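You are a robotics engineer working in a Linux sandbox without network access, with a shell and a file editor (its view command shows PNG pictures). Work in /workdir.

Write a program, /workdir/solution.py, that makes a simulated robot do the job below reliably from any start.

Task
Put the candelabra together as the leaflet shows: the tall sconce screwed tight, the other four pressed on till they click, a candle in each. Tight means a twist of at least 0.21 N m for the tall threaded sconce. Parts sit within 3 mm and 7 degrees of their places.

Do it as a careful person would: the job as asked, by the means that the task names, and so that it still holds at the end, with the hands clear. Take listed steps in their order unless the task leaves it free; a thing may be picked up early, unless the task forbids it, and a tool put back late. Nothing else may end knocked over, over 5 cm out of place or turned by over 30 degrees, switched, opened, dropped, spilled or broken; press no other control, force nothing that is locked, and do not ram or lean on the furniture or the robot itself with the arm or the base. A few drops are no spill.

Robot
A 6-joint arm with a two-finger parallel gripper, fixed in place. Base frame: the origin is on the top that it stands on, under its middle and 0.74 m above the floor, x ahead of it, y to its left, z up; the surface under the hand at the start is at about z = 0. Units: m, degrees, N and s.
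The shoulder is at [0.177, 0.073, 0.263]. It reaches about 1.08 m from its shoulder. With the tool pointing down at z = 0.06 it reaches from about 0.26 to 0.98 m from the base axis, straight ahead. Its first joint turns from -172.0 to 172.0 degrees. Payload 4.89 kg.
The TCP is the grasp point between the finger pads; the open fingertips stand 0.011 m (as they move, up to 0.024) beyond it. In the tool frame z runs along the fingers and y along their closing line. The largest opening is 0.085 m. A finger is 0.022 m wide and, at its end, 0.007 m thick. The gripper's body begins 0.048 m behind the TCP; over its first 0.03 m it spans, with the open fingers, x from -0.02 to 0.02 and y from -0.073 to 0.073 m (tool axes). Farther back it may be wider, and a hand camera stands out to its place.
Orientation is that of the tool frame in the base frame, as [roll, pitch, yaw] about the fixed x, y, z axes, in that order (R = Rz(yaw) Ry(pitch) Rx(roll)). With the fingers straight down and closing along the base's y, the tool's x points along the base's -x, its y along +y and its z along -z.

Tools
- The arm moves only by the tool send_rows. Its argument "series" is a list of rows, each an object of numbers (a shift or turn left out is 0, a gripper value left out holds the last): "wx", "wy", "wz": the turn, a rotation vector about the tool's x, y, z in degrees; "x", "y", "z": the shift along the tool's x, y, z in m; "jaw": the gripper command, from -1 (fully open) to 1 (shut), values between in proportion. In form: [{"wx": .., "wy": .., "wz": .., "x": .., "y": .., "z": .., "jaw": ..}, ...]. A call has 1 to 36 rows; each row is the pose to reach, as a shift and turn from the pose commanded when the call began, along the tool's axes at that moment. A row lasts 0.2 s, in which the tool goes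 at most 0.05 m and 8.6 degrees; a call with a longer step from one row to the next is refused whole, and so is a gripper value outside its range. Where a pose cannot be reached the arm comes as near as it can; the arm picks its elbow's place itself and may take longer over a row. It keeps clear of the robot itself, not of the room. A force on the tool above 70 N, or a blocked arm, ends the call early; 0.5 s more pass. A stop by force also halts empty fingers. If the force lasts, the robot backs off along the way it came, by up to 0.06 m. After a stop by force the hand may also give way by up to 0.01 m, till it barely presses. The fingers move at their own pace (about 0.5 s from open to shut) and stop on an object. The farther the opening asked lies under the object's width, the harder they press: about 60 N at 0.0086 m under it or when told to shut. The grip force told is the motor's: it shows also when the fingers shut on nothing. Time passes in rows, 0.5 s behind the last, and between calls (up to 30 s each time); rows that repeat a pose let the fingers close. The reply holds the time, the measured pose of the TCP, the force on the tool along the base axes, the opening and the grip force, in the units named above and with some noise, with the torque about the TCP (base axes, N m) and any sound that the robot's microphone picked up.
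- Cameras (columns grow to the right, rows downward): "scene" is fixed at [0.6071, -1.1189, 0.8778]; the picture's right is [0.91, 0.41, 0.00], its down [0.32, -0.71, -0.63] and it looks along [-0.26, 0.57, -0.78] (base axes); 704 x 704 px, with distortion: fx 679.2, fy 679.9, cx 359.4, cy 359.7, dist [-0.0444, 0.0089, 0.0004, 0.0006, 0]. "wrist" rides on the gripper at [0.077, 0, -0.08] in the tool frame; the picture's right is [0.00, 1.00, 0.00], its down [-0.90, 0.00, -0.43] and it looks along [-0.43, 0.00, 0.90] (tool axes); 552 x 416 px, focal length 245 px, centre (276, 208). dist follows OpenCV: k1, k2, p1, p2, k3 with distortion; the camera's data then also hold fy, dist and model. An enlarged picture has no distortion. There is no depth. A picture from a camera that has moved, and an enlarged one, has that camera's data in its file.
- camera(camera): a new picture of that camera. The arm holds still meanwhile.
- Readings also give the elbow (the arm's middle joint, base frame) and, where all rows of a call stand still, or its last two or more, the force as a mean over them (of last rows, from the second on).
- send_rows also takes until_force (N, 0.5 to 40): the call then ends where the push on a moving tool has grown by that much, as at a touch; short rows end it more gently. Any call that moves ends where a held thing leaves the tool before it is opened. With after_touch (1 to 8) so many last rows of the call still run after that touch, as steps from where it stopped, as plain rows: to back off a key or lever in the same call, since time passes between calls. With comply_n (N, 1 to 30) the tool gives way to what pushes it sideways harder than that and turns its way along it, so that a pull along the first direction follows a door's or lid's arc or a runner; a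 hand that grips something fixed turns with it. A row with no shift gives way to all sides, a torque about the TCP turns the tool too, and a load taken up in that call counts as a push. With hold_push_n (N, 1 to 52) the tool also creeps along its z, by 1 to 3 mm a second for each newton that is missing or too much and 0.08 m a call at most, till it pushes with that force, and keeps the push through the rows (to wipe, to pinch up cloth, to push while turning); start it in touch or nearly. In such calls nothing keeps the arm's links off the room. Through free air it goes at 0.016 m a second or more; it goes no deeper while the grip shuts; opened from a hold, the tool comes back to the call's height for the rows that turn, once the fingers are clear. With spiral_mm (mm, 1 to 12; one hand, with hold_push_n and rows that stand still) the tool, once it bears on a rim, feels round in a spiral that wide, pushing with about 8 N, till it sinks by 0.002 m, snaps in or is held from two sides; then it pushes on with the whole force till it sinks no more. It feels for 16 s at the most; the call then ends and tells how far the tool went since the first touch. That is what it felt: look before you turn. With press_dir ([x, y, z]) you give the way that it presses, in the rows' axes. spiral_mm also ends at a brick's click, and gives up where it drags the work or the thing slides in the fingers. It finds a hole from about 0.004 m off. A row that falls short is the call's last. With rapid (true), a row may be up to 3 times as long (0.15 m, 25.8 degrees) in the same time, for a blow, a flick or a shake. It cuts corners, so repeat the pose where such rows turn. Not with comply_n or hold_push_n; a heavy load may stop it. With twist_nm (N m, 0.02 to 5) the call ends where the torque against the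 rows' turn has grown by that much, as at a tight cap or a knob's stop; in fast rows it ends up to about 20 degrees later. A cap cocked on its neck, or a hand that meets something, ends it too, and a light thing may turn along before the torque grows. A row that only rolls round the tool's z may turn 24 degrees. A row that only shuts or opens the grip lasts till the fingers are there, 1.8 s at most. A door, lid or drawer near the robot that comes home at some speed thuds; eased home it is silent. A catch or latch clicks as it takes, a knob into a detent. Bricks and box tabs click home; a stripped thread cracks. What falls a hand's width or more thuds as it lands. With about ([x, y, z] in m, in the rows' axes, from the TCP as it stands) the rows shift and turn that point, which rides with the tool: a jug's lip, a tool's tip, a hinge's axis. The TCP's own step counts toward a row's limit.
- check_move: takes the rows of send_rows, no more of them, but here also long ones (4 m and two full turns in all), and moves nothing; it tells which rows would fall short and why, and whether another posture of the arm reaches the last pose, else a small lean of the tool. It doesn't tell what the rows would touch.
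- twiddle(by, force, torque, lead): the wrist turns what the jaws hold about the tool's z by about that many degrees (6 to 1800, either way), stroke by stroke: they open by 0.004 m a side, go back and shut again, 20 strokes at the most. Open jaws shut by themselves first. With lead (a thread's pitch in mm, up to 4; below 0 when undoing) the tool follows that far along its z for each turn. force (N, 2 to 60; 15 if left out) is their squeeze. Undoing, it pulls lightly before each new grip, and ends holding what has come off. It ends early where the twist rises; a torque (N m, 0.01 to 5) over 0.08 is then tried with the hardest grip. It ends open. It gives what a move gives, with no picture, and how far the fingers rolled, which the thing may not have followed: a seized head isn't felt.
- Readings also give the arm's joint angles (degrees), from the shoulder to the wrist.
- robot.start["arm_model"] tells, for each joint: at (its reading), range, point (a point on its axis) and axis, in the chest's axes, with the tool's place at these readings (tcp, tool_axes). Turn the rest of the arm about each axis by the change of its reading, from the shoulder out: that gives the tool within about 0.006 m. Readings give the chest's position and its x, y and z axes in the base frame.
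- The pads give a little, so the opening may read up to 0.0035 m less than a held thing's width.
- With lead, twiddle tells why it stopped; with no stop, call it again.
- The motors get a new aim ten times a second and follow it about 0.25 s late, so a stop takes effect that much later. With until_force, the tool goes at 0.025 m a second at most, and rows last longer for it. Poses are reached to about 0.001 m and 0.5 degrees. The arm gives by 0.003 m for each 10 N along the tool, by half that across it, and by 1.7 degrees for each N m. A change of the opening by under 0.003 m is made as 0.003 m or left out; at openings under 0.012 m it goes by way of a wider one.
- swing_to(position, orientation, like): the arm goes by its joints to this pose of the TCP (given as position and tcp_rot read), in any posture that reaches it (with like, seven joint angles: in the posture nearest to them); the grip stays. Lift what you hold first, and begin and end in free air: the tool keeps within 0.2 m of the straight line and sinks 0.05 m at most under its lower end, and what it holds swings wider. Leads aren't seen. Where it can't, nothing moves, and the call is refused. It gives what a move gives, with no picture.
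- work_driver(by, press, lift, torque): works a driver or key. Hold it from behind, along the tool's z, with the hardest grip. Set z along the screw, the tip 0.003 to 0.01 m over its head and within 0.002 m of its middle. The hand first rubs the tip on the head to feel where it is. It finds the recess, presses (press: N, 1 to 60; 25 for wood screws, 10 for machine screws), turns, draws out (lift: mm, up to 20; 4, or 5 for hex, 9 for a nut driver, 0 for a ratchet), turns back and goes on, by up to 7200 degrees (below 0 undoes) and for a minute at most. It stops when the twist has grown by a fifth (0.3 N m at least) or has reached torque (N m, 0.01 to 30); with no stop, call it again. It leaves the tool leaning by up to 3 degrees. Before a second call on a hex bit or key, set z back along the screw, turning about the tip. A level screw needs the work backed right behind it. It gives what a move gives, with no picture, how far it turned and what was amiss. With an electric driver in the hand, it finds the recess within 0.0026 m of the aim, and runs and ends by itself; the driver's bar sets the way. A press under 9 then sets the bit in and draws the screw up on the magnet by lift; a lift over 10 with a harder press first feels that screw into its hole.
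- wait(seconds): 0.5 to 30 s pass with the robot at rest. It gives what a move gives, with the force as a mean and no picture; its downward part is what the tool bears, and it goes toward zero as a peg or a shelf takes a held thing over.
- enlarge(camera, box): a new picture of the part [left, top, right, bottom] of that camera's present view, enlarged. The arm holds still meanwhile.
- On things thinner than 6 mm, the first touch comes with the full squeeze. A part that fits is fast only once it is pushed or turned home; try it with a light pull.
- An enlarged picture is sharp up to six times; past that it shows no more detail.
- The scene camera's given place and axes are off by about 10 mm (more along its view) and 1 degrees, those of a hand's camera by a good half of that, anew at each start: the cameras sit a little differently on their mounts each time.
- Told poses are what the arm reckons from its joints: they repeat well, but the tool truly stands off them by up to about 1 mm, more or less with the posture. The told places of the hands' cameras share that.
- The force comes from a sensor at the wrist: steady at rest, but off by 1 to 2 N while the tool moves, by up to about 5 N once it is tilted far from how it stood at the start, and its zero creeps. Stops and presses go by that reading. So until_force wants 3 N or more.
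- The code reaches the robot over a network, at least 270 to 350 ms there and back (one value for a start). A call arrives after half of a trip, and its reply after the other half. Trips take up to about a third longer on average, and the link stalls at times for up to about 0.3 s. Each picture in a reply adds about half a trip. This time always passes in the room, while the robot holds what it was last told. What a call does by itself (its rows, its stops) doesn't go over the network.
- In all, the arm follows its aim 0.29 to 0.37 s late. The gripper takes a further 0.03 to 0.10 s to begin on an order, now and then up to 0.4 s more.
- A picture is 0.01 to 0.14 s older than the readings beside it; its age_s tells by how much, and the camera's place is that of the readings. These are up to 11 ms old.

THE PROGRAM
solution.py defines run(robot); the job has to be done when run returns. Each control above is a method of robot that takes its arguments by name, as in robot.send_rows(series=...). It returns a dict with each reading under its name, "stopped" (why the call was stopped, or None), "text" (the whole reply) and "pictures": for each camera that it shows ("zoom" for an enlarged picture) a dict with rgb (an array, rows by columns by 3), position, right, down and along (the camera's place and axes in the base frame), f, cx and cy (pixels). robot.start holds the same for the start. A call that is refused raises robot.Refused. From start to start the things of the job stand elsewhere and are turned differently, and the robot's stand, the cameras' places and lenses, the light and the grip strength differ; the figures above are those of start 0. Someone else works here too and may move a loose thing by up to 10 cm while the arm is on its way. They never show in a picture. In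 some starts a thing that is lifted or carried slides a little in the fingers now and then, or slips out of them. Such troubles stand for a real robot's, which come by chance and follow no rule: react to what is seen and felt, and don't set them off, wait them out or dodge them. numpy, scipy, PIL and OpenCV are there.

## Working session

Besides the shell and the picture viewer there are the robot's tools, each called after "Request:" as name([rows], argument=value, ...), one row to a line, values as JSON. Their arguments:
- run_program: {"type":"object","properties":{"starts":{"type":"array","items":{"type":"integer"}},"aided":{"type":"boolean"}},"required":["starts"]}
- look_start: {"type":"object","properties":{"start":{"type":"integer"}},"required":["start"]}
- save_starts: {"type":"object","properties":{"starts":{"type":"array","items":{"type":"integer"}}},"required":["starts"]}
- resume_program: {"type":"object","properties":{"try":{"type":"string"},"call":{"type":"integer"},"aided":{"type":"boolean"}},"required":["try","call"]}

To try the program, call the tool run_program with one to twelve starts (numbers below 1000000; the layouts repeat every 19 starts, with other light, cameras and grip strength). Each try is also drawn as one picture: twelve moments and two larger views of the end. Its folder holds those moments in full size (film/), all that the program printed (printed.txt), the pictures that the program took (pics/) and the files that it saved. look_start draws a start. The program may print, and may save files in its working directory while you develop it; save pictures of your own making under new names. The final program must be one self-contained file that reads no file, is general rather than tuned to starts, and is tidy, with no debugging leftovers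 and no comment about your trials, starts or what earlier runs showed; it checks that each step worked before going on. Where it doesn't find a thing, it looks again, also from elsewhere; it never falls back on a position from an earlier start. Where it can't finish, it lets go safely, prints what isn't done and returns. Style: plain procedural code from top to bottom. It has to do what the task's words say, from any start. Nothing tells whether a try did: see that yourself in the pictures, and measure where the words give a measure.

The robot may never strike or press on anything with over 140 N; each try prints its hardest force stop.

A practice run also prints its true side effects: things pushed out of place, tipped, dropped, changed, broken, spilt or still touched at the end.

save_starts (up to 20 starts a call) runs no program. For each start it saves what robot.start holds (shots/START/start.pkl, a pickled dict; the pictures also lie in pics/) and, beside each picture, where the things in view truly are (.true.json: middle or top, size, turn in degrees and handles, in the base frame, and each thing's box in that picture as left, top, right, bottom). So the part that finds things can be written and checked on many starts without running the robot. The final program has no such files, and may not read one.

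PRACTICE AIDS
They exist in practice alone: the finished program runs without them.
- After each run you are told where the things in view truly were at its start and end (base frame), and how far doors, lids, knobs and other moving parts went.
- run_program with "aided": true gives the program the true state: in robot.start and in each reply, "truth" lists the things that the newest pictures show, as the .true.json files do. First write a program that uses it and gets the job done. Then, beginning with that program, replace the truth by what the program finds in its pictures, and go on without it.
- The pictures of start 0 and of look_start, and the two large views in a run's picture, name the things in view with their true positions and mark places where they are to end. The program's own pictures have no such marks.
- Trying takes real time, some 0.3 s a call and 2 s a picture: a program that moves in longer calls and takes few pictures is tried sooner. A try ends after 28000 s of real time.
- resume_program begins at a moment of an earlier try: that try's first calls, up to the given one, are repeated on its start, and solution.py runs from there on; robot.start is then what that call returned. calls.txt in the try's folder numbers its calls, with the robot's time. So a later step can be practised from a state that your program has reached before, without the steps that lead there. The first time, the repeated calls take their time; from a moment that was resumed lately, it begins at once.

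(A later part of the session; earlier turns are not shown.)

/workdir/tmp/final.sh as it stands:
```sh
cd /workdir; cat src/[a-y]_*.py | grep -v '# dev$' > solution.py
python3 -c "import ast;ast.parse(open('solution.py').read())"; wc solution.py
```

```bash
cd /workdir; sh tmp/final.sh; for s in 77 80 82 84; do echo == $s; cat runs/046_start$s/printed.txt | cut -c1-200 | head -30; grep -n "DROP" runs/046_start$s/trace.txt; grep "^# " runs/046_start$s/trace.txt | grep " arm " | cut -c1-200 | head -24; done
```

```text
 1588  9941 77619 solution.py
== 77
Trying again: the long arm slipped out of the fingers.
Trying again: the bead slipped out of the fingers.
Trying again: the short arm slipped out of the fingers.
Trying again: the drip sconce slipped out of the fingers.
Trying again: a pose is out of reach.
Trying again: a pose is out of reach.
Trying again: a pose is out of reach.
Trying again: a pose is out of reach.
Trying again: the drip sconce does not click on.
Trying again: the drip sconce does not click on.
Trying again: the drip sconce does not click on.
Giving up: too many mishaps.
Not fitted: drip sconce, drip sconce, drip sconce, drip sconce, candle, candle, candle, candle, candle.
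time 1917 calls 724 cpu 141 None
72:## DROP long arm at [ 241.9 -829.5  106. ]
128:## DROP bead at [ 348.6 -711.1  120.9]
179:## DROP short arm at [ 403.8 -475.2  204.6]
311:## DROP drip sconce at [ 424.6 -491.5  189.9]
# 6 [92] 248s locate long arm at [ 197.2 -853.1   19.1] tilt 0.1 yaw -108.1 m0.86 s1.00 2 err [ 1.2 -0.1  1.1] ttilt 0 tyaw -108.0
# 7 [92] 248s rested long arm at [ 197.2 -853.1   17.5] tilt 0.0 yaw -108.1 m0.00 s0.00 1.6 err [ 1.2 -0.1 -0.5] ttilt 0 tyaw -108.0
# 8 [95] 257s second long arm at [ 196.8 -853.    17.5] tilt 0.1 yaw -108.0 m0.69 s0.84 [-0.4  0.1 -0. ] err [ 0.8 -0.  -0.5] ttilt 0 tyaw -108.0
# 11 [131] 343s locate long arm at [ 241.6 -829.5   19.2] tilt 0.2 yaw -107.3 m0.81 s0.98 2 err [1.6 0.5 1.2] ttilt 0 tyaw -107.0
# 12 [131] 343s rested long arm at [ 241.3 -829.6   17.5] tilt 0.0 yaw -107.5 m0.00 s0.00 1.7 err [ 1.3  0.4 -0.5] ttilt 0 tyaw -107.0
# 13 [134] 351s second long arm at [ 241.4 -829.1   17.5] tilt 0.1 yaw -107.4 m0.69 s0.84 [ 0.1  0.5 -0. ] err [ 1.4  0.9 -0.5] ttilt 0 tyaw -107.0
# 15 [141] 367s grasp long arm at [ 499.1 -498.9  188.3] tilt 0.2 yaw -104.8 m0.75 s0.60 0.75 0.76 [-0.3 -0.1  0.5] err [1.1 1.1 0.3] ttilt 0 tyaw -105.0
# 16 [145] 381s lower long arm at [ 499.1 -499.2   65. ] tilt 0.2 yaw -104.8 m0.00 s0.00 [0.3 0.8 0.2]
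# 17 [148] 387s second long arm at [ 499.5 -499.4   63.9] tilt 0.6 yaw -104.8 m0.68 s0.76 [ 0.4 -0.1 -0.3] err [ 1.5  0.6 -1.1] ttilt 0 tyaw -105.0
# 18 [148] 387s seated long arm at [ 499.5 -499.4   63.9] tilt 0.6 yaw -104.8 m0.00 s0.00 [ 0.3 -0.3  0.6]
# 31 [205] 521s locate short arm at [ 200.3 -303.1   17.9] tilt 1.7 yaw 176.1 m0.76 s1.00 2 err [ 0.3 -0.1 -0.1] ttilt 0 tyaw -4.0
# 32 [205] 521s rested short arm at [ 200.2 -303.1   17.5] tilt 0.0 yaw 176.1 m0.00 s0.00 0.4 err [ 0.2 -0.1 -0.5] ttilt 0 tyaw -4.0
# 33 [208] 529s second short arm at [ 200.4 -303.2   17.5] tilt 0.1 yaw 175.9 m0.68 s0.93 [ 0.2 -0.1 -0. ] err [ 0.4 -0.2 -0.5] ttilt 0 tyaw -4.0
# 35 [238] 600s locate short arm at [ 393.  -411.6   20.1] tilt 4.5 yaw 10.6 m0.67 s1.00 20 err [1.  0.4 7.1] ttilt 177 tyaw 11.0
# 36 [238] 600s rested short arm at [ 393.  -411.6   18.2] tilt 4.5 yaw 10.7 m0.00 s0.00 2.0 err [1.  0.4 5.2] ttilt 177 tyaw 11.0
# 37 [241] 608s second short arm at [ 393.2 -411.4   18.2] tilt 4.4 yaw 10.8 m0.58 s0.93 [0.2 0.2 0. ] err [1.2 0.6 5.2] ttilt 177 tyaw 11.0
# 38 [256] 647s locate short arm at [ 560.7 -180.6   15.4] tilt 0.2 yaw 45.0 m0.79 s0.97 2 err [0.7 0.4 6.4] ttilt 180 tyaw 45.0
# 39 [256] 647s rested short arm at [ 560.7 -180.6   15.4] tilt 0.0 yaw 45.0 m0.00 s0.00 6.9 err [0.7 0.4 6.4] ttilt 180 tyaw 45.0
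# 40 [259] 652s second short arm at [ 560.8 -180.5   15.4] tilt 0.0 yaw -135.0 m0.72 s0.94 [0.1 0.2 0. ] err [0.8 0.5 6.4] ttilt 180 tyaw 45.0
# 42 [265] 666s grasp short arm at [ 499.9 -499.1  188.6] tilt 0.2 yaw 165.5 m0.68 s0.96 0.68 0.68 [ 0.6 -0.   0.6] err [ 1.9 -0.1  7.6] ttilt 180 tyaw -14.0
# 43 [271] 680s lower short arm at [ 499.9 -499.6  107. ] tilt 0.2 yaw 165.5 m0.00 s0.00 [0.2 0.8 0.2]
# 44 [274] 686s second short arm at [ 499.3 -499.4  105.5] tilt 0.5 yaw 165.5 m0.68 s0.90 [-0.6  0.2 -0.7] err [1.3 0.6 5.5] ttilt 180 tyaw -14.0
# 45 [274] 686s seated short arm at [ 499.3 -499.4  105.5] tilt 0.5 yaw 165.5 m0.00 s0.00 [ 0.5 -0.7  0.5]
# 66 [387] 1079s second short arm at [ 499.1 -499.   106.1] tilt 0.1 yaw 165.6 m0.60 s0.32 [-0.1  0.7 -0. ] err [1.1 1.  7.1] ttilt 180 tyaw -15.0
== 80
Trying again: the long arm slipped out of the fingers.
Trying again: the bead slipped out of the fingers.
Trying again: the short arm slipped out of the fingers.
Trying again: no short arm was found.
Trying again: no short arm was found.
Trying again: no short arm was found.
Trying again: no short arm was found.
Trying again: no short arm was found.
Trying again: no short arm was found.
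Trying again: no short arm was found.
Giving up: too many mishaps.
Not fitted: short arm, tall sconce, drip sconce, drip sconce, drip sconce, drip sconce, candle, candle, candle, candle, candle.
time 1795 calls 595 cpu 451 None
38:## DROP long arm at [ 275.7 -594.   163.3]
97:## DROP bead at [ 403.  -619.5  175.3]
148:## DROP short arm at [ 415.2 -234.5  170.3]
# 3 [41] 114s locate long arm at [ 214.8 -719.3   19.5] tilt 3.8 yaw 90.1 m0.77 s1.00 2 err [-0.2  0.7  1.5] ttilt 0 tyaw 90.0
# 4 [41] 114s rested long arm at [ 214.2 -719.4   17.5] tilt 0.0 yaw 89.9 m0.00 s0.00 2.0 err [-0.8  0.6 -0.5] ttilt 0 tyaw 90.0
# 5 [44] 121s second long arm at [ 214.5 -720.    17.5] tilt 0.1 yaw -90.1 m0.60 s0.81 [ 0.3 -0.6  0. ] err [-0.5  0.  -0.5] ttilt 0 tyaw 90.0
# 8 [82] 218s locate long arm at [ 274.7 -593.4   20.3] tilt 2.7 yaw 132.3 m0.77 s1.00 2 err [-0.3  0.6  2.3] ttilt 0 tyaw 132.0
# 9 [82] 218s rested long arm at [ 273.9 -594.1   17.5] tilt 0.0 yaw 132.3 m0.00 s0.00 2.8 err [-1.1 -0.1 -0.5] ttilt 0 tyaw 132.0
# 10 [85] 226s second long arm at [ 274.3 -593.4   17.5] tilt 0.2 yaw 132.2 m0.59 s0.80 [ 0.5  0.7 -0. ] err [-0.7  0.6 -0.5] ttilt 0 tyaw 132.0
# 12 [92] 241s grasp long arm at [ 305.9 -461.5  197.8] tilt 0.3 yaw 171.4 m0.72 s0.68 0.72 0.71 [-0.1 -0.3 -0.2] err [-1.1  0.5 -0.2] ttilt 0 tyaw 171.0
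# 13 [96] 254s lower long arm at [ 305.4 -462.5   73.1] tilt 0.2 yaw 171.4 m0.00 s0.00 [ 0.9 -1.2  0.2]
# 14 [99] 261s second long arm at [ 305.6 -462.    73.8] tilt 0.5 yaw 171.4 m0.71 s0.75 [ 0.2  0.6 -0.6] err [-0.4  0.  -0.2] ttilt 0 tyaw 171.0
# 15 [99] 261s seated long arm at [ 305.6 -462.    73.8] tilt 0.5 yaw 171.4 m0.00 s0.00 [ 0.5 -0.6  0.4]
# 28 [157] 403s locate short arm at [ 219.6 -264.6   18.7] tilt 0.5 yaw -90.2 m0.65 s1.00 20 err [-0.4  0.4  0.7] ttilt 0 tyaw 90.0
# 29 [157] 403s rested short arm at [ 219.6 -264.6   17.5] tilt 0.0 yaw -90.3 m0.00 s0.00 1.2 err [-0.4  0.4 -0.5] ttilt 0 tyaw 90.0
# 30 [160] 414s second short arm at [ 219.6 -265.1   17.5] tilt 0.1 yaw -90.3 m0.55 s0.91 [ 0.1 -0.5  0. ] err [-0.4 -0.1 -0.5] ttilt 0 tyaw 90.0
# 37 [476] 1424s locate short arm at [63.3 86.6  6.7] tilt 25.7 yaw 2.1 m0.35 s1.00 10 err [-393.7  302.6   -5.3] ttilt 90 tyaw 92.0
# 38 [484] 1449s locate long arm at [238.1 161.3  15.1] tilt 13.2 yaw -0.1 m0.37 s0.97 10 err [-67.9 623.3 -58.9] ttilt 0 tyaw 171.0
# 40 [550] 1655s locate short arm at [161.2 248.4   1.3] tilt 3.4 yaw 0.0 m0.31 s1.00 10 err [-295.8  464.4  -10.7] ttilt 90 tyaw 92.0
== 82
Trying again: the long arm slipped out of the fingers.
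Trying again: the fingers did not close on the long arm as they should.
Trying again: no long arm was found.
Trying again: no long arm was found.
Trying again: no long arm was found.
Trying again: no long arm was found.
Trying again: no long arm was found.
Trying again: no long arm was found.
Giving up: too many mishaps.
Not fitted: long arm, bead, short arm, tall sconce, drip sconce, drip sconce, drip sconce, drip sconce, candle, candle, candle, candle, candle.
time 1620 calls 596 cpu 360 None
65:## DROP long arm at [ 516.2 -461.6  176.4]
# 6 [75] 181s locate long arm at [ 214.4 -769.5   20.6] tilt 0.5 yaw 90.1 m0.87 s1.00 2 err [-0.6  0.5  2.6] ttilt 0 tyaw 90.0
# 7 [75] 181s rested long arm at [ 214.4 -769.5   17.5] tilt 0.0 yaw 89.7 m0.00 s0.00 3.1 err [-0.6  0.5 -0.5] ttilt 0 tyaw 90.0
# 8 [78] 189s second long arm at [ 214.3 -770.2   17.5] tilt 0.2 yaw -90.2 m0.67 s0.94 [-0.1 -0.7  0. ] err [-0.7 -0.2 -0.5] ttilt 0 tyaw 90.0
# 11 [117] 287s locate short arm at [ 219.2 -314.4   19.2] tilt 2.9 yaw -89.9 m0.79 s1.00 2 err [-0.8  0.6  1.2] ttilt 0 tyaw 90.0
# 12 [117] 287s rested short arm at [ 219.3 -314.4   17.5] tilt 0.0 yaw -90.0 m0.00 s0.00 1.7 err [-0.7  0.6 -0.5] ttilt 0 tyaw 90.0
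# 13 [130] 318s locate long arm at [ 626.4 -436.8    7. ] tilt 10.3 yaw 107.9 m0.72 s0.92 20 err [ 2.4  0.2 -1. ] ttilt 145 tyaw 108.0
# 14 [130] 318s rested long arm at [ 626.8 -436.3   10.6] tilt 10.3 yaw 107.7 m0.00 s0.00 -3.7 err [2.8 0.7 2.6] ttilt 145 tyaw 108.0
# 15 [133] 327s second long arm at [ 625.6 -437.5   10.6] tilt 10.3 yaw -72.2 m0.71 s0.87 [-1.3 -1.1 -0. ] err [ 1.6 -0.5  2.6] ttilt 145 tyaw 108.0
# 21 [194] 473s locate long arm at [ 627.  -435.5   24.2] tilt 51.6 yaw -72.2 m0.49 s1.00 10 err [ 3.   1.5 12.2] ttilt 90 tyaw 108.0
# 22 [201] 497s locate short arm at [ 219.4 -314.5   19.1] tilt 0.9 yaw -89.9 m0.86 s1.00 2 err [-0.6  0.5  1.1] ttilt 0 tyaw 90.0
# 23 [201] 497s rested short arm at [ 219.4 -314.5   17.5] tilt 0.0 yaw -89.9 m0.00 s0.00 1.6 err [-0.6  0.5 -0.5] ttilt 0 tyaw 90.0
# 26 [267] 682s locate short arm at [ 219.2 -314.5   19.3] tilt 0.3 yaw -90.0 m0.78 s1.00 2 err [-0.8  0.5  1.3] ttilt 0 tyaw 90.0
# 27 [267] 682s rested short arm at [ 219.3 -314.6   17.5] tilt 0.0 yaw -90.0 m0.00 s0.00 1.8 err [-0.7  0.4 -0.5] ttilt 0 tyaw 90.0
# 30 [334] 865s locate short arm at [ 219.3 -314.5   19.5] tilt 0.7 yaw -90.0 m0.84 s1.00 2 err [-0.7  0.5  1.5] ttilt 0 tyaw 90.0
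# 31 [334] 865s rested short arm at [ 219.3 -314.5   17.5] tilt 0.0 yaw -90.0 m0.00 s0.00 2.0 err [-0.7  0.5 -0.5] ttilt 0 tyaw 90.0
# 34 [409] 1091s locate short arm at [ 219.4 -314.8   19.2] tilt 0.6 yaw -89.9 m0.81 s1.00 2 err [-0.6  0.2  1.2] ttilt 0 tyaw 90.0
# 35 [409] 1091s rested short arm at [ 219.4 -314.7   17.5] tilt 0.0 yaw -89.9 m0.00 s0.00 1.7 err [-0.6  0.3 -0.5] ttilt 0 tyaw 90.0
# 36 [430] 1149s locate long arm at [ 809.4 -959.9   21.3] tilt 9.5 yaw -38.1 m0.22 s1.00 10 err [ 185.4 -522.9    9.3] ttilt 90 tyaw 108.0
# 37 [444] 1196s locate short arm at [415.  108.   -3.5] tilt 4.2 yaw 0.4 m0.47 s1.00 10 err [195.  423.  -21.5] ttilt 0 tyaw 90.0
# 40 [493] 1336s locate short arm at [ 218.9 -314.9   18. ] tilt 1.4 yaw -89.9 m0.85 s1.00 2 err [-1.1  0.1  0. ] ttilt 0 tyaw 90.0
# 41 [493] 1336s rested short arm at [ 218.8 -314.9   17.5] tilt 0.0 yaw -89.9 m0.00 s0.00 0.5 err [-1.2  0.1 -0.5] ttilt 0 tyaw 90.0
# 44 [559] 1519s locate short arm at [ 219.3 -314.6   19.3] tilt 1.7 yaw -89.9 m0.76 s1.00 2 err [-0.7  0.4  1.3] ttilt 0 tyaw 90.0
# 45 [559] 1519s rested short arm at [ 219.2 -314.6   17.5] tilt 0.0 yaw -90.0 m0.00 s0.00 1.8 err [-0.8  0.4 -0.5] ttilt 0 tyaw 90.0
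== 84
Trying again: the long arm slipped out of the fingers.
Trying again: the short arm slipped out of the fingers.
Trying again: the short arm is not where it was.
Trying again: the short arm is not where it was.
Trying again: the short arm is not where it was.
Trying again: the short arm does not go onto its seat.
Trying again: the tall sconce slipped out of the fingers.
Trying again: the drip sconce slipped out of the fingers.
Trying again: the drip sconce does not click on.
Trying again: the drip sconce does not click on.
Trying again: the drip sconce does not click on.
Trying again: the drip sconce does not click on.
Trying again: the drip sconce does not click on.
Trying again: the drip sconce does not click on.
Trying again: the drip sconce does not click on.
Giving up: too many mishaps.
Not fitted: drip sconce, drip sconce, drip sconce, drip sconce, candle, candle, candle, candle, candle.
time 2251 calls 869 cpu 150 None
37:## DROP long arm at [ 278.  -644.2  168.2]
133:## DROP short arm at [ 295.4 -505.7  179.8]
367:## DROP tall sconce at [ 501.7 -346.4  134.4]
449:## DROP drip sconce at [ 351.1 -644.   161.1]
# 3 [40] 101s locate long arm at [ 191.3 -783.    18.8] tilt 1.0 yaw 77.6 m0.86 s1.00 2 err [ 0.3 -1.   0.8] ttilt 0 tyaw -102.0
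# 4 [40] 101s rested long arm at [ 191.5 -783.3   17.5] tilt 0.0 yaw 77.6 m0.00 s0.00 1.3 err [ 0.5 -1.3 -0.5] ttilt 0 tyaw -102.0
# 5 [43] 111s second long arm at [ 190.8 -782.7   17.5] tilt 0.1 yaw -102.5 m0.72 s0.87 [-0.7  0.6  0. ] err [-0.2 -0.7 -0.5] ttilt 0 tyaw -102.0
# 8 [79] 196s locate long arm at [ 287.6 -656.5   19.5] tilt 2.2 yaw 27.5 m0.74 s0.96 20 err [ 0.6 -0.5  1.5] ttilt 0 tyaw -153.0
# 9 [79] 196s rested long arm at [ 287.7 -656.4   17.5] tilt 0.0 yaw 27.6 m0.00 s0.00 2.0 err [ 0.7 -0.4 -0.5] ttilt 0 tyaw -153.0
# 10 [82] 204s second long arm at [ 287.6 -656.2   17.5] tilt 0.1 yaw -152.4 m0.64 s0.73 [-0.1  0.2  0. ] err [ 0.6 -0.2 -0.5] ttilt 0 tyaw -153.0
# 11 [94] 237s locate long arm at [ 560.2 -500.2   10.3] tilt 0.3 yaw -90.2 m0.85 s0.97 2 err [ 0.2 -0.2  1.3] ttilt 0 tyaw -90.0
# 12 [94] 237s rested long arm at [ 560.4 -500.2    8.5] tilt 0.0 yaw -90.1 m0.00 s0.00 1.8 err [ 0.4 -0.2 -0.5] ttilt 0 tyaw -90.0
# 13 [98] 244s second long arm at [ 560.3 -499.8    8.5] tilt 0.1 yaw 89.8 m0.83 s0.88 [-0.1  0.4  0. ] err [ 0.3  0.2 -0.5] ttilt 0 tyaw -90.0
# 15 [104] 258s grasp long arm at [ 313.1 -535.9  198.5] tilt 0.1 yaw 6.5 m0.77 s0.68 0.77 0.78 [ 0.1 -0.1  0.4] err [0.1 0.1 0.5] ttilt 0 tyaw -174.0
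# 16 [108] 272s lower long arm at [ 313.5 -536.1   73.8] tilt 0.0 yaw 6.6 m0.00 s0.00 [ 0.5 -0.5  0. ]
# 17 [111] 278s second long arm at [ 313.1 -536.    74.3] tilt 0.1 yaw 6.4 m0.76 s0.79 [-0.4  0.1  0.1] err [ 0.1 -1.   0.3] ttilt 0 tyaw -173.0
# 18 [111] 278s seated long arm at [ 313.1 -536.    74.3] tilt 0.1 yaw 6.4 m0.00 s0.00 [0.4 0.1 0.2]
# 27 [138] 340s locate short arm at [ 220.1 -315.7   18.9] tilt 0.4 yaw -90.1 m0.80 s1.00 2 err [ 0.1 -0.7  0.9] ttilt 0 tyaw 90.0
# 28 [138] 340s rested short arm at [ 220.2 -315.8   17.5] tilt 0.0 yaw -90.1 m0.00 s0.00 1.4 err [ 0.2 -0.8 -0.5] ttilt 0 tyaw 90.0
# 29 [141] 349s second short arm at [ 219.8 -316.1   17.5] tilt 0.1 yaw -90.2 m0.69 s0.96 [-0.5 -0.3  0. ] err [-0.2 -1.1 -0.5] ttilt 0 tyaw 90.0
# 31 [170] 423s locate short arm at [ 235.2 -481.5   12.9] tilt 23.0 yaw -124.4 m0.37 s0.51 10 err [-12.8   2.5 -34.1] ttilt 154 tyaw 56.0
# 32 [177] 440s locate short arm at [ 250.  -490.9   22.2] tilt 11.0 yaw 61.0 m0.45 s0.74 10 err [  2.   -6.9 -24.8] ttilt 154 tyaw 56.0
# 33 [184] 458s locate short arm at [ 234.7 -482.1   12.8] tilt 23.5 yaw -124.3 m0.36 s0.50 10 err [-13.3   1.9 -34.2] ttilt 154 tyaw 56.0
# 34 [191] 475s locate short arm at [ 251.2 -488.8   23.1] tilt 11.7 yaw 61.2 m0.43 s0.75 10 err [  3.2  -4.8 -23.9] ttilt 154 tyaw 56.0
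# 35 [191] 475s rested short arm at [ 251.7 -488.5   21. ] tilt 11.7 yaw 61.2 m0.00 s0.00 2.0 err [  3.7  -4.5 -26. ] ttilt 154 tyaw 56.0
# 36 [194] 482s second short arm at [ 250.5 -489.2   21. ] tilt 11.7 yaw -119.0 m0.17 s0.97 [-1.2 -0.7  0. ] err [  2.5  -5.2 -26. ] ttilt 154 tyaw 56.0
# 38 [215] 538s locate short arm at [ 252.6 -486.2   29.2] tilt 15.0 yaw -118.7 m0.40 s0.83 10 err [  4.6  -2.2 -17.8] ttilt 154 tyaw 56.0
# 39 [222] 555s locate short arm at [ 237.  -482.2   19.9] tilt 15.5 yaw 54.0 m0.34 s0.67 10 err [-11.    1.8 -27.1] ttilt 154 tyaw 56.0
```

```bash
cd /workdir; python3 tmp/nv.py 046_start77 2 700 35 38; cp tmp/g.png tmp/g2.png; python3 tmp/nv.py 046_start82 2 700 13 21; cp tmp/g.png tmp/m0.png;  python3 tmp/nv.py 046_start84 2 700 31 34; cp tmp/g.png tmp/m1.png; grep "^# " runs/046_start84/trace.txt | grep " arm " | cut -c1-200 | sed -n 25,60p
```

```text
# 40 [229] 572s locate short arm at [ 250.7 -490.    22.4] tilt 12.0 yaw 60.5 m0.44 s0.74 10 err [  2.7  -6.  -24.6] ttilt 154 tyaw 56.0
# 41 [229] 572s rested short arm at [ 250.5 -490.2   23.3] tilt 12.0 yaw 60.5 m0.00 s0.00 -0.9 err [  2.5  -6.2 -23.7] ttilt 154 tyaw 56.0
# 42 [232] 579s second short arm at [ 250.1 -490.8   23.3] tilt 12.0 yaw -119.2 m0.13 s0.98 [-0.3 -0.6  0. ] err [  2.1  -6.8 -23.7] ttilt 154 tyaw 56.0
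# 44 [253] 631s locate short arm at [ 251.2 -490.6   20.7] tilt 11.3 yaw 61.1 m0.44 s0.73 20 err [  3.2  -6.6 -26.3] ttilt 154 tyaw 56.0
# 45 [253] 631s rested short arm at [ 251.  -490.8   21.3] tilt 11.3 yaw 61.1 m0.00 s0.00 -0.6 err [  3.   -6.8 -25.7] ttilt 154 tyaw 56.0
# 46 [256] 639s second short arm at [ 251.5 -490.9   21.3] tilt 11.2 yaw 61.5 m0.21 s0.78 [ 0.5 -0.1  0. ] err [  3.5  -6.9 -25.7] ttilt 154 tyaw 56.0
# 48 [274] 684s locate short arm at [ 246.9 -483.2   47.6] tilt 17.7 yaw -123.4 m0.66 s0.84 20 err [-1.1  0.8  0.6] ttilt 154 tyaw 56.0
# 49 [274] 684s rested short arm at [ 246.7 -484.    44.1] tilt 17.7 yaw -123.7 m0.00 s0.00 3.5 err [-1.3  0.  -2.9] ttilt 154 tyaw 56.0
# 50 [277] 691s second short arm at [ 246.5 -483.7   44.1] tilt 17.7 yaw 55.9 m0.49 s0.85 [-0.2  0.3  0. ] err [-1.5  0.3 -2.9] ttilt 154 tyaw 56.0
# 52 [285] 710s grasp short arm at [ 313.8 -535.7  209.4] tilt 10.1 yaw -83.3 m0.71 s0.97 0.37 0.71 [ 0.4  0.3 11.2] err [ 1.8 -0.7  8.4] ttilt 168 tyaw -83.0
# 53 [289] 722s lower short arm at [ 312.6 -536.5  125.4] tilt 0.1 yaw -83.3 m0.00 s0.00 [0.9 8.8 0.1]
# 54 [291] 723s grasp short arm at [ 312.6 -536.6  141.2] tilt 0.1 yaw -83.1 m0.61 s0.97 0.61 0.57 [-0.  -0.1 -0.4] err [-0.4  0.4  8.2] ttilt 178 tyaw -83.0
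# 55 [295] 732s lower short arm at [ 314.3 -535.   125.2] tilt 0.2 yaw -83.1 m0.00 s0.00 [1.3 8.6 0.2]
# 56 [297] 734s grasp short arm at [ 314.4 -534.5  141.4] tilt 0.2 yaw -83.0 m0.63 s0.98 0.63 0.59 [0.2 0.5 0.4] err [0.4 0.5 8.4] ttilt 178 tyaw -83.0
# 57 [300] 741s lower short arm at [ 312.  -535.9  124.8] tilt 0.2 yaw -82.9 m0.00 s0.00 [1.2 8.2 0.4]
# 58 [302] 742s grasp short arm at [ 311.9 -536.3  140.8] tilt 0.3 yaw -83.1 m0.63 s0.98 0.63 0.59 [-0.1 -0.2 -0.1] err [-0.1  0.7  7.8] ttilt 179 tyaw -83.0
# 59 [307] 752s lower short arm at [ 314.4 -537.   127.9] tilt 0.5 yaw -83.6 m0.00 s0.00 [ 1.8 11.4  0.4]
# 60 [309] 756s lower short arm at [ 314.4 -537.2  126. ] tilt 0.4 yaw -83.7 m0.00 s0.00 [2.  9.5 0.4]
# 61 [311] 758s grasp short arm at [ 314.4 -537.1  141.5] tilt 0.4 yaw -83.6 m0.62 s0.97 0.62 0.63 [-0.2  0.1 -0.1] err [ 0.4 -0.1  8.5] ttilt 179 tyaw -84.0
# 62 [315] 766s lower short arm at [ 312.1 -534.4  125. ] tilt 0.4 yaw -83.1 m0.00 s0.00 [1.8 8.4 0.4]
# 63 [317] 768s grasp short arm at [ 312.  -534.6  141.3] tilt 0.3 yaw -83.2 m0.63 s0.97 0.63 0.59 [-0.2 -0.1 -0. ] err [0.  0.4 8.3] ttilt 179 tyaw -83.0
# 64 [321] 776s lower short arm at [ 315.2 -535.7  126.2] tilt 0.3 yaw -83.2 m0.00 s0.00 [2.  9.6 0.2]
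# 65 [323] 778s grasp short arm at [ 315.7 -535.7  140.9] tilt 0.3 yaw -83.1 m0.65 s0.95 0.65 0.66 [ 0.4 -0.2  0.7] err [-0.3  0.3  7.9] ttilt 179 tyaw -83.0
# 66 [326] 785s lower short arm at [ 311.6 -536.   124.9] tilt 0.3 yaw -83.1 m0.00 s0.00 [1.6 8.4 0.3]
# 67 [328] 787s grasp short arm at [ 311.3 -535.8  141.2] tilt 0.3 yaw -83.1 m0.65 s0.97 0.65 0.63 [-0.3  0.1  0.2] err [-0.7  0.2  8.2] ttilt 178 tyaw -83.0
# 68 [331] 794s lower short arm at [ 313.4 -534.   126.1] tilt 0.3 yaw -83.1 m0.00 s0.00 [1.7 9.5 0.3]
# 69 [333] 796s grasp short arm at [ 313.7 -533.3  141.3] tilt 0.3 yaw -83.1 m0.66 s0.96 0.66 0.66 [ 0.5  0.  -0.2] err [-0.3  0.7  8.3] ttilt 178 tyaw -83.0
# 70 [337] 804s lower short arm at [ 313.8 -537.4  126. ] tilt 0.3 yaw -83.1 m0.00 s0.00 [1.7 9.4 0.2]
# 71 [339] 806s grasp short arm at [ 312.7 -537.4  141.8] tilt 0.2 yaw -83.3 m0.58 s0.96 0.58 0.62 [-0.7 -0.2  0.5] err [-0.3  0.6  7.8] ttilt 170 tyaw -83.0
# 72 [345] 816s grasp short arm at [ 299.7 -474.6  393.9] tilt 9.9 yaw -80.3 m0.64 s1.00 0.64 0.68 [-0.4 -0.4  0.1] err [-0.3 -0.6  7.9] ttilt 174 tyaw -80.0
# 74 [367] 875s locate short arm at [ 563.8 -499.3   16.8] tilt 0.1 yaw -74.8 m0.76 s1.00 20 err [ 0.8 -0.3  7.8] ttilt 180 tyaw -75.0
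# 75 [367] 875s rested short arm at [ 563.8 -499.3   16.8] tilt 0.0 yaw -74.8 m0.00 s0.00 8.3 err [ 0.8 -0.3  7.8] ttilt 180 tyaw -75.0
# 76 [370] 881s second short arm at [ 563.9 -499.2   16.8] tilt 0.0 yaw 105.2 m0.62 s0.94 [ 0.1  0.1 -0. ] err [ 0.9 -0.2  7.8] ttilt 180 tyaw -75.0
# 78 [377] 900s grasp short arm at [ 312.9 -535.6  198.6] tilt 0.3 yaw -82.8 m0.65 s0.98 0.65 0.65 [0.1 0.5 0.5] err [-0.1  0.4  8.6] ttilt 179 tyaw 97.0
# 79 [381] 911s lower short arm at [ 313.6 -535.5  117.4] tilt 0.2 yaw -82.9 m0.00 s0.00 [0.5 0.8 0.2]
# 80 [383] 914s lower short arm at [ 313.6 -535.5  117.4] tilt 0.2 yaw -82.9 m0.00 s0.00 [0.5 0.8 0.2]
```

View /workdir/tmp/g2.png

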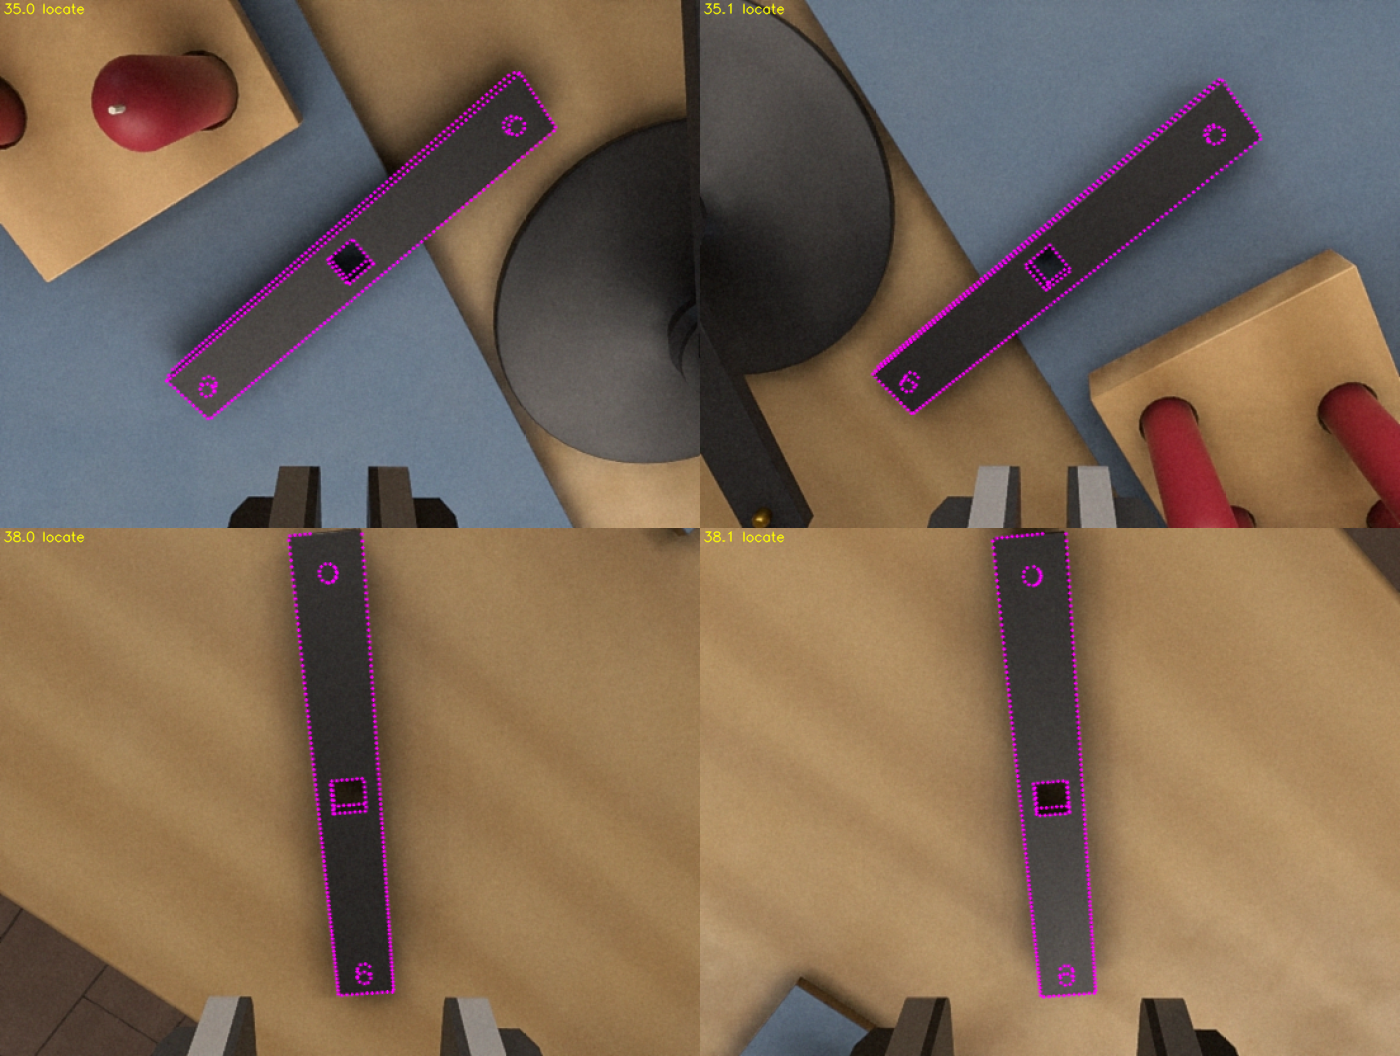

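View /workdir/tmp/m0.png

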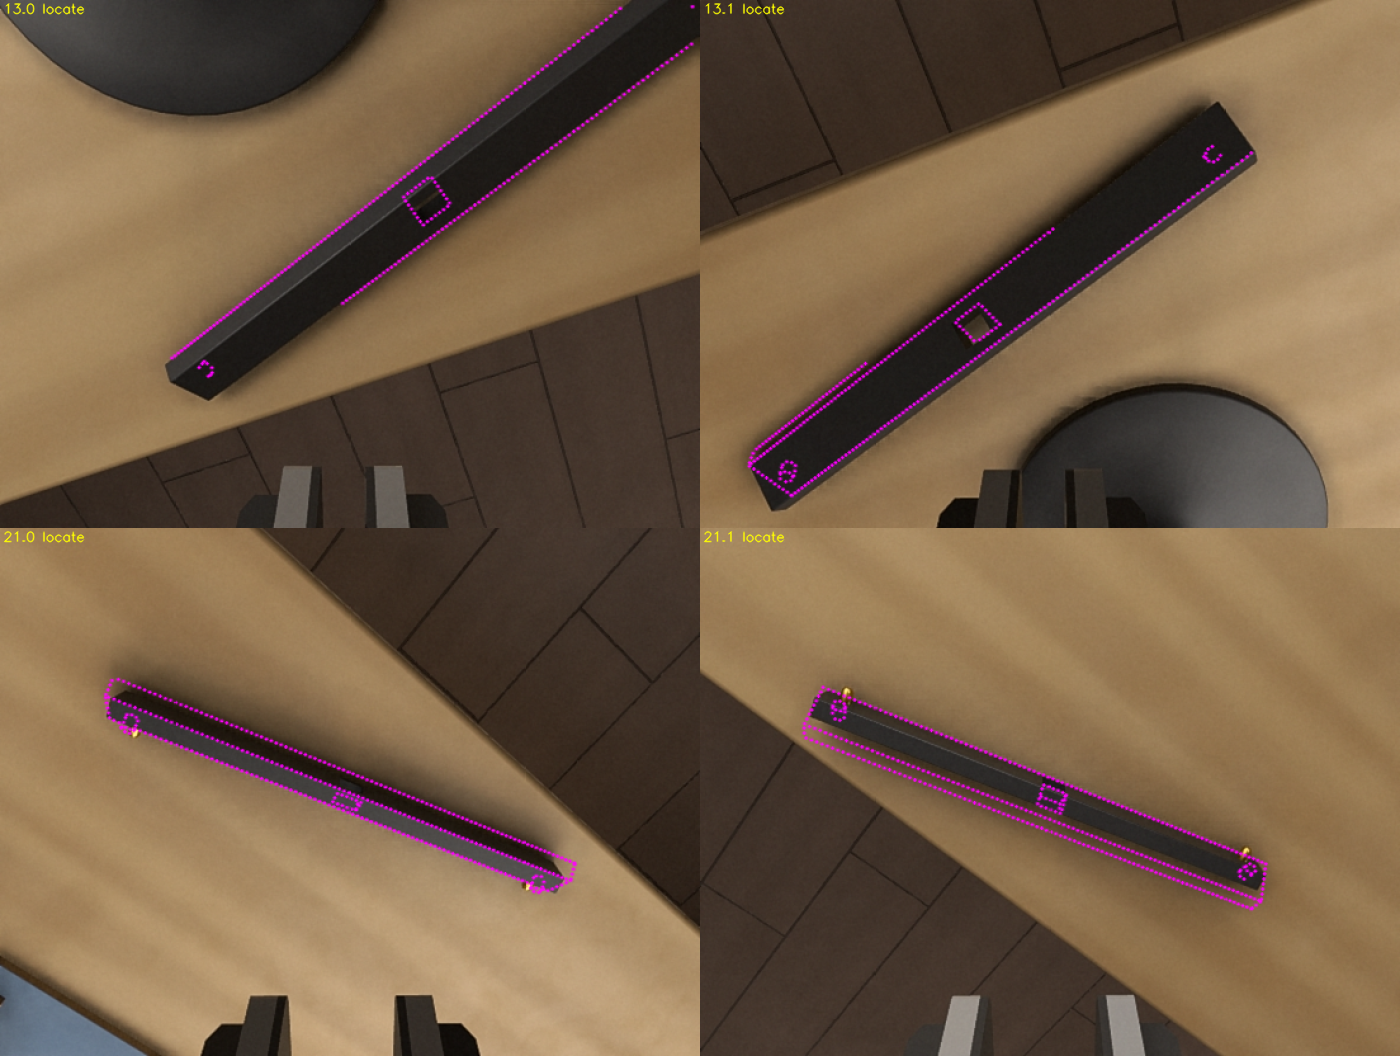

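View /workdir/tmp/m1.png

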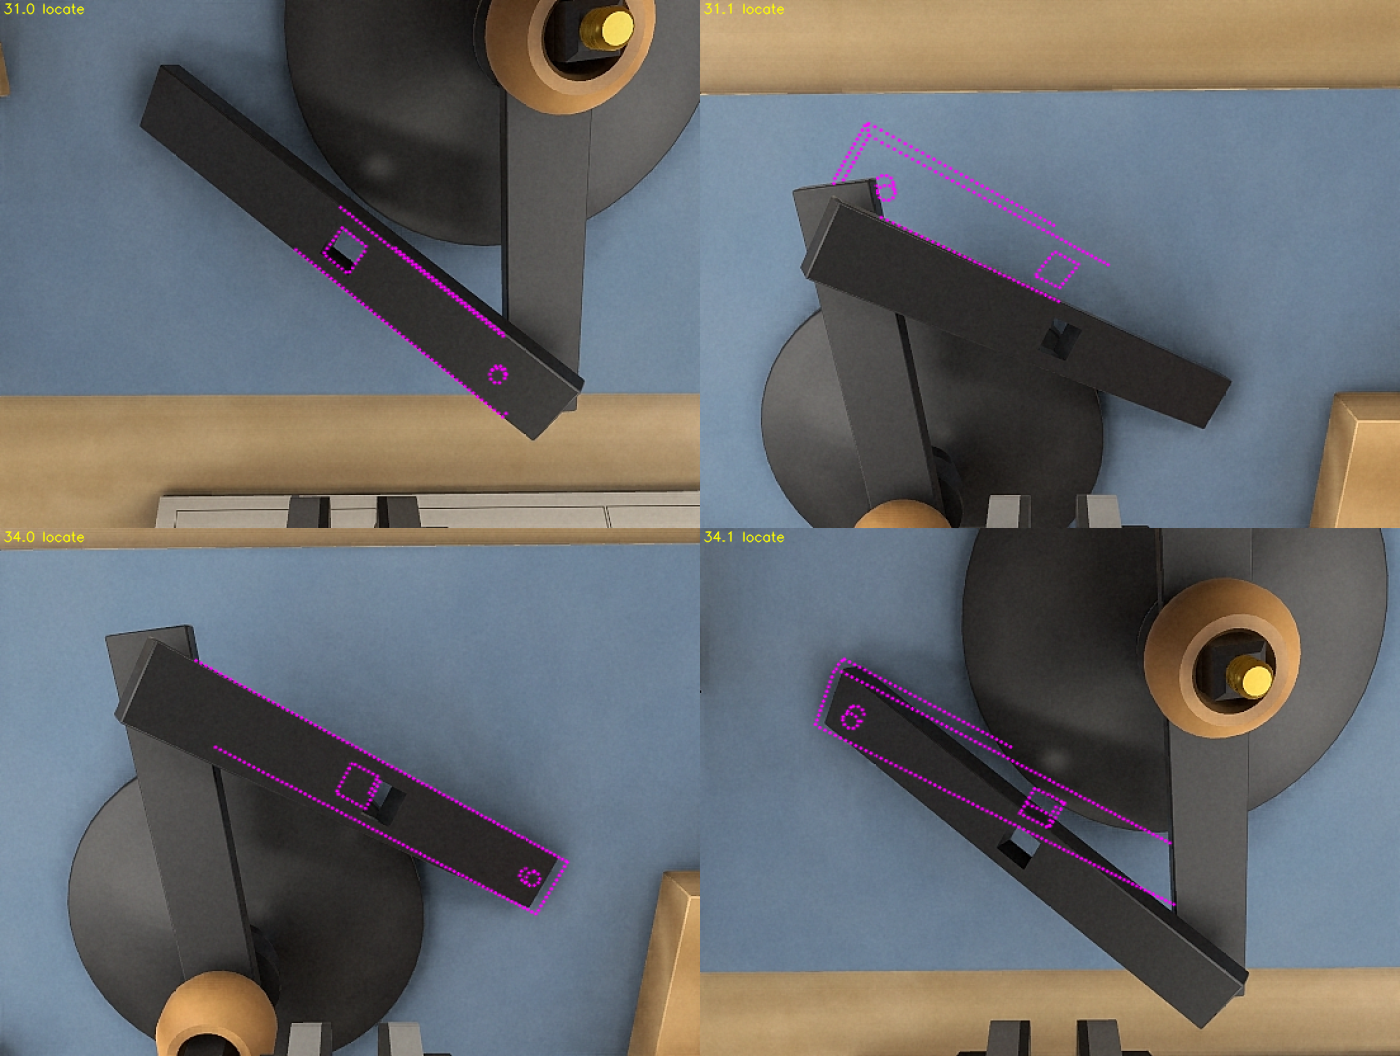

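Request:
run_program(starts=[96,97,98])

```text
start 96: the program ran to its end; ended at 2129 s after 787 calls; force stops 0; side effects: none; picture: runs/047_start96/film.png
truly, at the start (base frame, m): iron candelabra foot middle [0.433, -0.553, 0.068], turned 102.0 degrees; long cross arm middle [0.196, -0.853, 0.018], turned -108.0 degrees; short red candle middle [0.38, -0.335, 0.068], turned 90.0 degrees; short red candle middle [0.38, -0.275, 0.068], turned 90.0 degrees; short cross arm middle [0.2, -0.303, 0.018], turned -4.0 degrees; short red candle middle [0.38, -0.215, 0.068], turned 90.0 degrees; short red candle middle [0.315, -0.305, 0.068], turned 90.0 degrees; oak spacer bead middle [0.3, -0.75, 0.025], turned 90.0 degrees; short red candle middle [0.315, -0.245, 0.068], turned 90.0 degrees; drip sconce middle [0.309, -0.893, 0.026], turned 24.0 degrees; drip sconce middle [0.531, -0.773, 0.017], turned -59.0 degrees; drip sconce middle [0.443, -0.781, 0.017], turned 7.0 degrees; drip sconce middle [0.373, -0.743, 0.026], turned 124.0 degrees; tall threaded sconce middle [0.283, -0.657, 0.024], turned 109.0 degrees; candelabra leaflet middle [0.023, -0.619, 0.133], turned 88.0 degrees; blue felt board middle [0.295, -0.55, 0.018], turned 90.0 degrees
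truly, at the end (base frame, m): iron candelabra foot middle [0.5, -0.5, 0.06], turned 75.0 degrees; long cross arm middle [0.499, -0.5, 0.064], turned -105.0 degrees; short red candle middle [0.38, -0.335, 0.068], turned 90.0 degrees; short red candle middle [0.38, -0.275, 0.068], turned 90.0 degrees; short cross arm middle [0.499, -0.5, 0.106], turned -15.0 degrees; short red candle middle [0.38, -0.215, 0.068], turned 90.0 degrees; short red candle middle [0.315, -0.305, 0.068], turned 90.0 degrees; oak spacer bead middle [0.499, -0.5, 0.082], turned 106.0 degrees; short red candle middle [0.315, -0.245, 0.068], turned 90.0 degrees; drip sconce middle [0.471, -0.606, 0.083], turned -33.0 degrees; drip sconce middle [0.426, -0.48, 0.125], turned -58.0 degrees; drip sconce middle [0.573, -0.52, 0.125], turned 30.0 degrees; drip sconce middle [0.528, -0.41, 0.082], turned 160.0 degrees; tall threaded sconce middle [0.5, -0.5, 0.129], turned 64.0 degrees
Trying again: the drip sconce slipped out of the fingers.
Trying again: the drip sconce slipped out of the fingers.
Trying again: the drip sconce slipped out of the fingers.
Trying again: no drip sconce was found.
Trying again: no drip sconce was found.
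Trying again: no drip sconce was found.
Trying again: no drip sconce was found.
Trying again: no drip sconce was found.
Trying again: no drip sconce was found.
Trying again: no drip sconce was found.
Giving up: too many mishaps.
Not fitted: drip sconce, candle, candle, candle, candle, candle.

start 97: the program ran to its end; ended at 1246 s after 485 calls; force stops 0; side effects: none; picture: runs/047_start97/film.png
truly, at the start (base frame, m): iron candelabra foot middle [0.615, 0.163, 0.069], turned 45.0 degrees; long cross arm middle [0.36, 0.088, 0.018], turned -131.0 degrees; short red candle middle [0.81, 0.272, 0.068], turned 45.0 degrees; short red candle middle [0.852, 0.315, 0.068], turned 45.0 degrees; short cross arm middle [0.711, 0.4, 0.018], turned 45.0 degrees; short red candle middle [0.894, 0.357, 0.068], turned 45.0 degrees; short red candle middle [0.785, 0.339, 0.068], turned 45.0 degrees; oak spacer bead middle [0.515, 0.081, 0.025], turned -66.0 degrees; short red candle middle [0.827, 0.382, 0.068], turned 45.0 degrees; drip sconce middle [0.437, 0.006, 0.026], turned 41.0 degrees; drip sconce middle [0.45, -0.132, 0.026], turned 150.0 degrees; drip sconce middle [0.533, -0.085, 0.017], turned 130.0 degrees; drip sconce middle [0.541, 0.004, 0.026], turned 45.0 degrees; tall threaded sconce middle [0.813, 0.093, 0.015], turned 135.0 degrees
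truly, at the end (base frame, m): iron candelabra foot middle [0.64, 0.18, 0.069], turned 90.0 degrees; long cross arm middle [0.641, 0.18, 0.073], turned 0.0 degrees; short red candle middle [0.531, 0.18, 0.142], turned 45.0 degrees; short red candle middle [0.639, 0.104, 0.184], turned 29.0 degrees; short cross arm middle [0.64, 0.18, 0.115], turned 90.0 degrees; short red candle middle [0.64, 0.18, 0.193], turned 28.0 degrees; short red candle middle [0.751, 0.18, 0.142], turned 30.0 degrees; oak spacer bead middle [0.641, 0.179, 0.091], turned -49.0 degrees; short red candle middle [0.641, 0.255, 0.184], turned 45.0 degrees; drip sconce middle [0.64, 0.104, 0.134], turned 60.0 degrees; drip sconce middle [0.531, 0.18, 0.092], turned -162.0 degrees; drip sconce middle [0.751, 0.18, 0.092], turned 163.0 degrees; drip sconce middle [0.641, 0.256, 0.134], turned 79.0 degrees; tall threaded sconce middle [0.64, 0.18, 0.138], turned 126.0 degrees; blue felt board middle [0.598, 0.18, 0.018], turned 45.0 degrees; candelabra leaflet middle [0.429, 0.381, 0.133], turned 46.0 degrees
Trying again: the fingers did not close on the long arm as they should.
The candelabra is put together.

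start 98: the program ran to its end; ended at 1248 s after 485 calls; force stops 0; side effects: none; picture: runs/047_start98/film.png
truly, at the start (base frame, m): iron candelabra foot middle [0.422, -0.492, 0.065], turned -15.0 degrees; long cross arm middle [0.151, -0.809, 0.018], turned 91.0 degrees; short red candle middle [0.325, -0.349, 0.068], turned 90.0 degrees; short red candle middle [0.325, -0.289, 0.068], turned 90.0 degrees; short cross arm middle [0.165, -0.329, 0.018], turned 90.0 degrees; short red candle middle [0.325, -0.229, 0.068], turned 90.0 degrees; short red candle middle [0.26, -0.319, 0.068], turned 90.0 degrees; oak spacer bead middle [0.269, -0.579, 0.025], turned -109.0 degrees; short red candle middle [0.26, -0.259, 0.068], turned 90.0 degrees; drip sconce middle [0.252, -0.849, 0.026], turned 90.0 degrees; drip sconce middle [0.327, -0.889, 0.026], turned 90.0 degrees; drip sconce middle [0.461, -0.776, 0.017], turned 149.0 degrees; drip sconce middle [0.336, -0.687, 0.026], turned 14.0 degrees; tall threaded sconce middle [0.424, -0.372, 0.015], turned 168.0 degrees; blue felt board middle [0.241, -0.564, 0.018], turned 90.0 degrees; candelabra leaflet middle [-0.029, -0.508, 0.133], turned 92.0 degrees
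truly, at the end (base frame, m): iron candelabra foot middle [0.459, -0.54, 0.06], turned -30.0 degrees; long cross arm middle [0.459, -0.54, 0.064], turned 150.0 degrees; short red candle middle [0.365, -0.484, 0.133], turned 89.0 degrees; short red candle middle [0.554, -0.596, 0.133], turned 104.0 degrees; short cross arm middle [0.459, -0.54, 0.106], turned 60.0 degrees; short red candle middle [0.421, -0.606, 0.175], turned 89.0 degrees; short red candle middle [0.498, -0.475, 0.175], turned 104.0 degrees; oak spacer bead middle [0.459, -0.539, 0.082], turned -95.0 degrees; short red candle middle [0.46, -0.54, 0.184], turned 102.0 degrees; drip sconce middle [0.554, -0.595, 0.083], turned 113.0 degrees; drip sconce middle [0.364, -0.484, 0.083], turned 89.0 degrees; drip sconce middle [0.498, -0.474, 0.125], turned 160.0 degrees; drip sconce middle [0.421, -0.606, 0.125], turned 16.0 degrees; tall threaded sconce middle [0.459, -0.54, 0.129], turned 85.0 degrees; blue felt board middle [0.241, -0.564, 0.018], turned 90.0 degrees
Trying again: the drip sconce slipped out of the fingers.
Trying again: the drip sconce slipped out of the fingers.
The candelabra is put together.
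```

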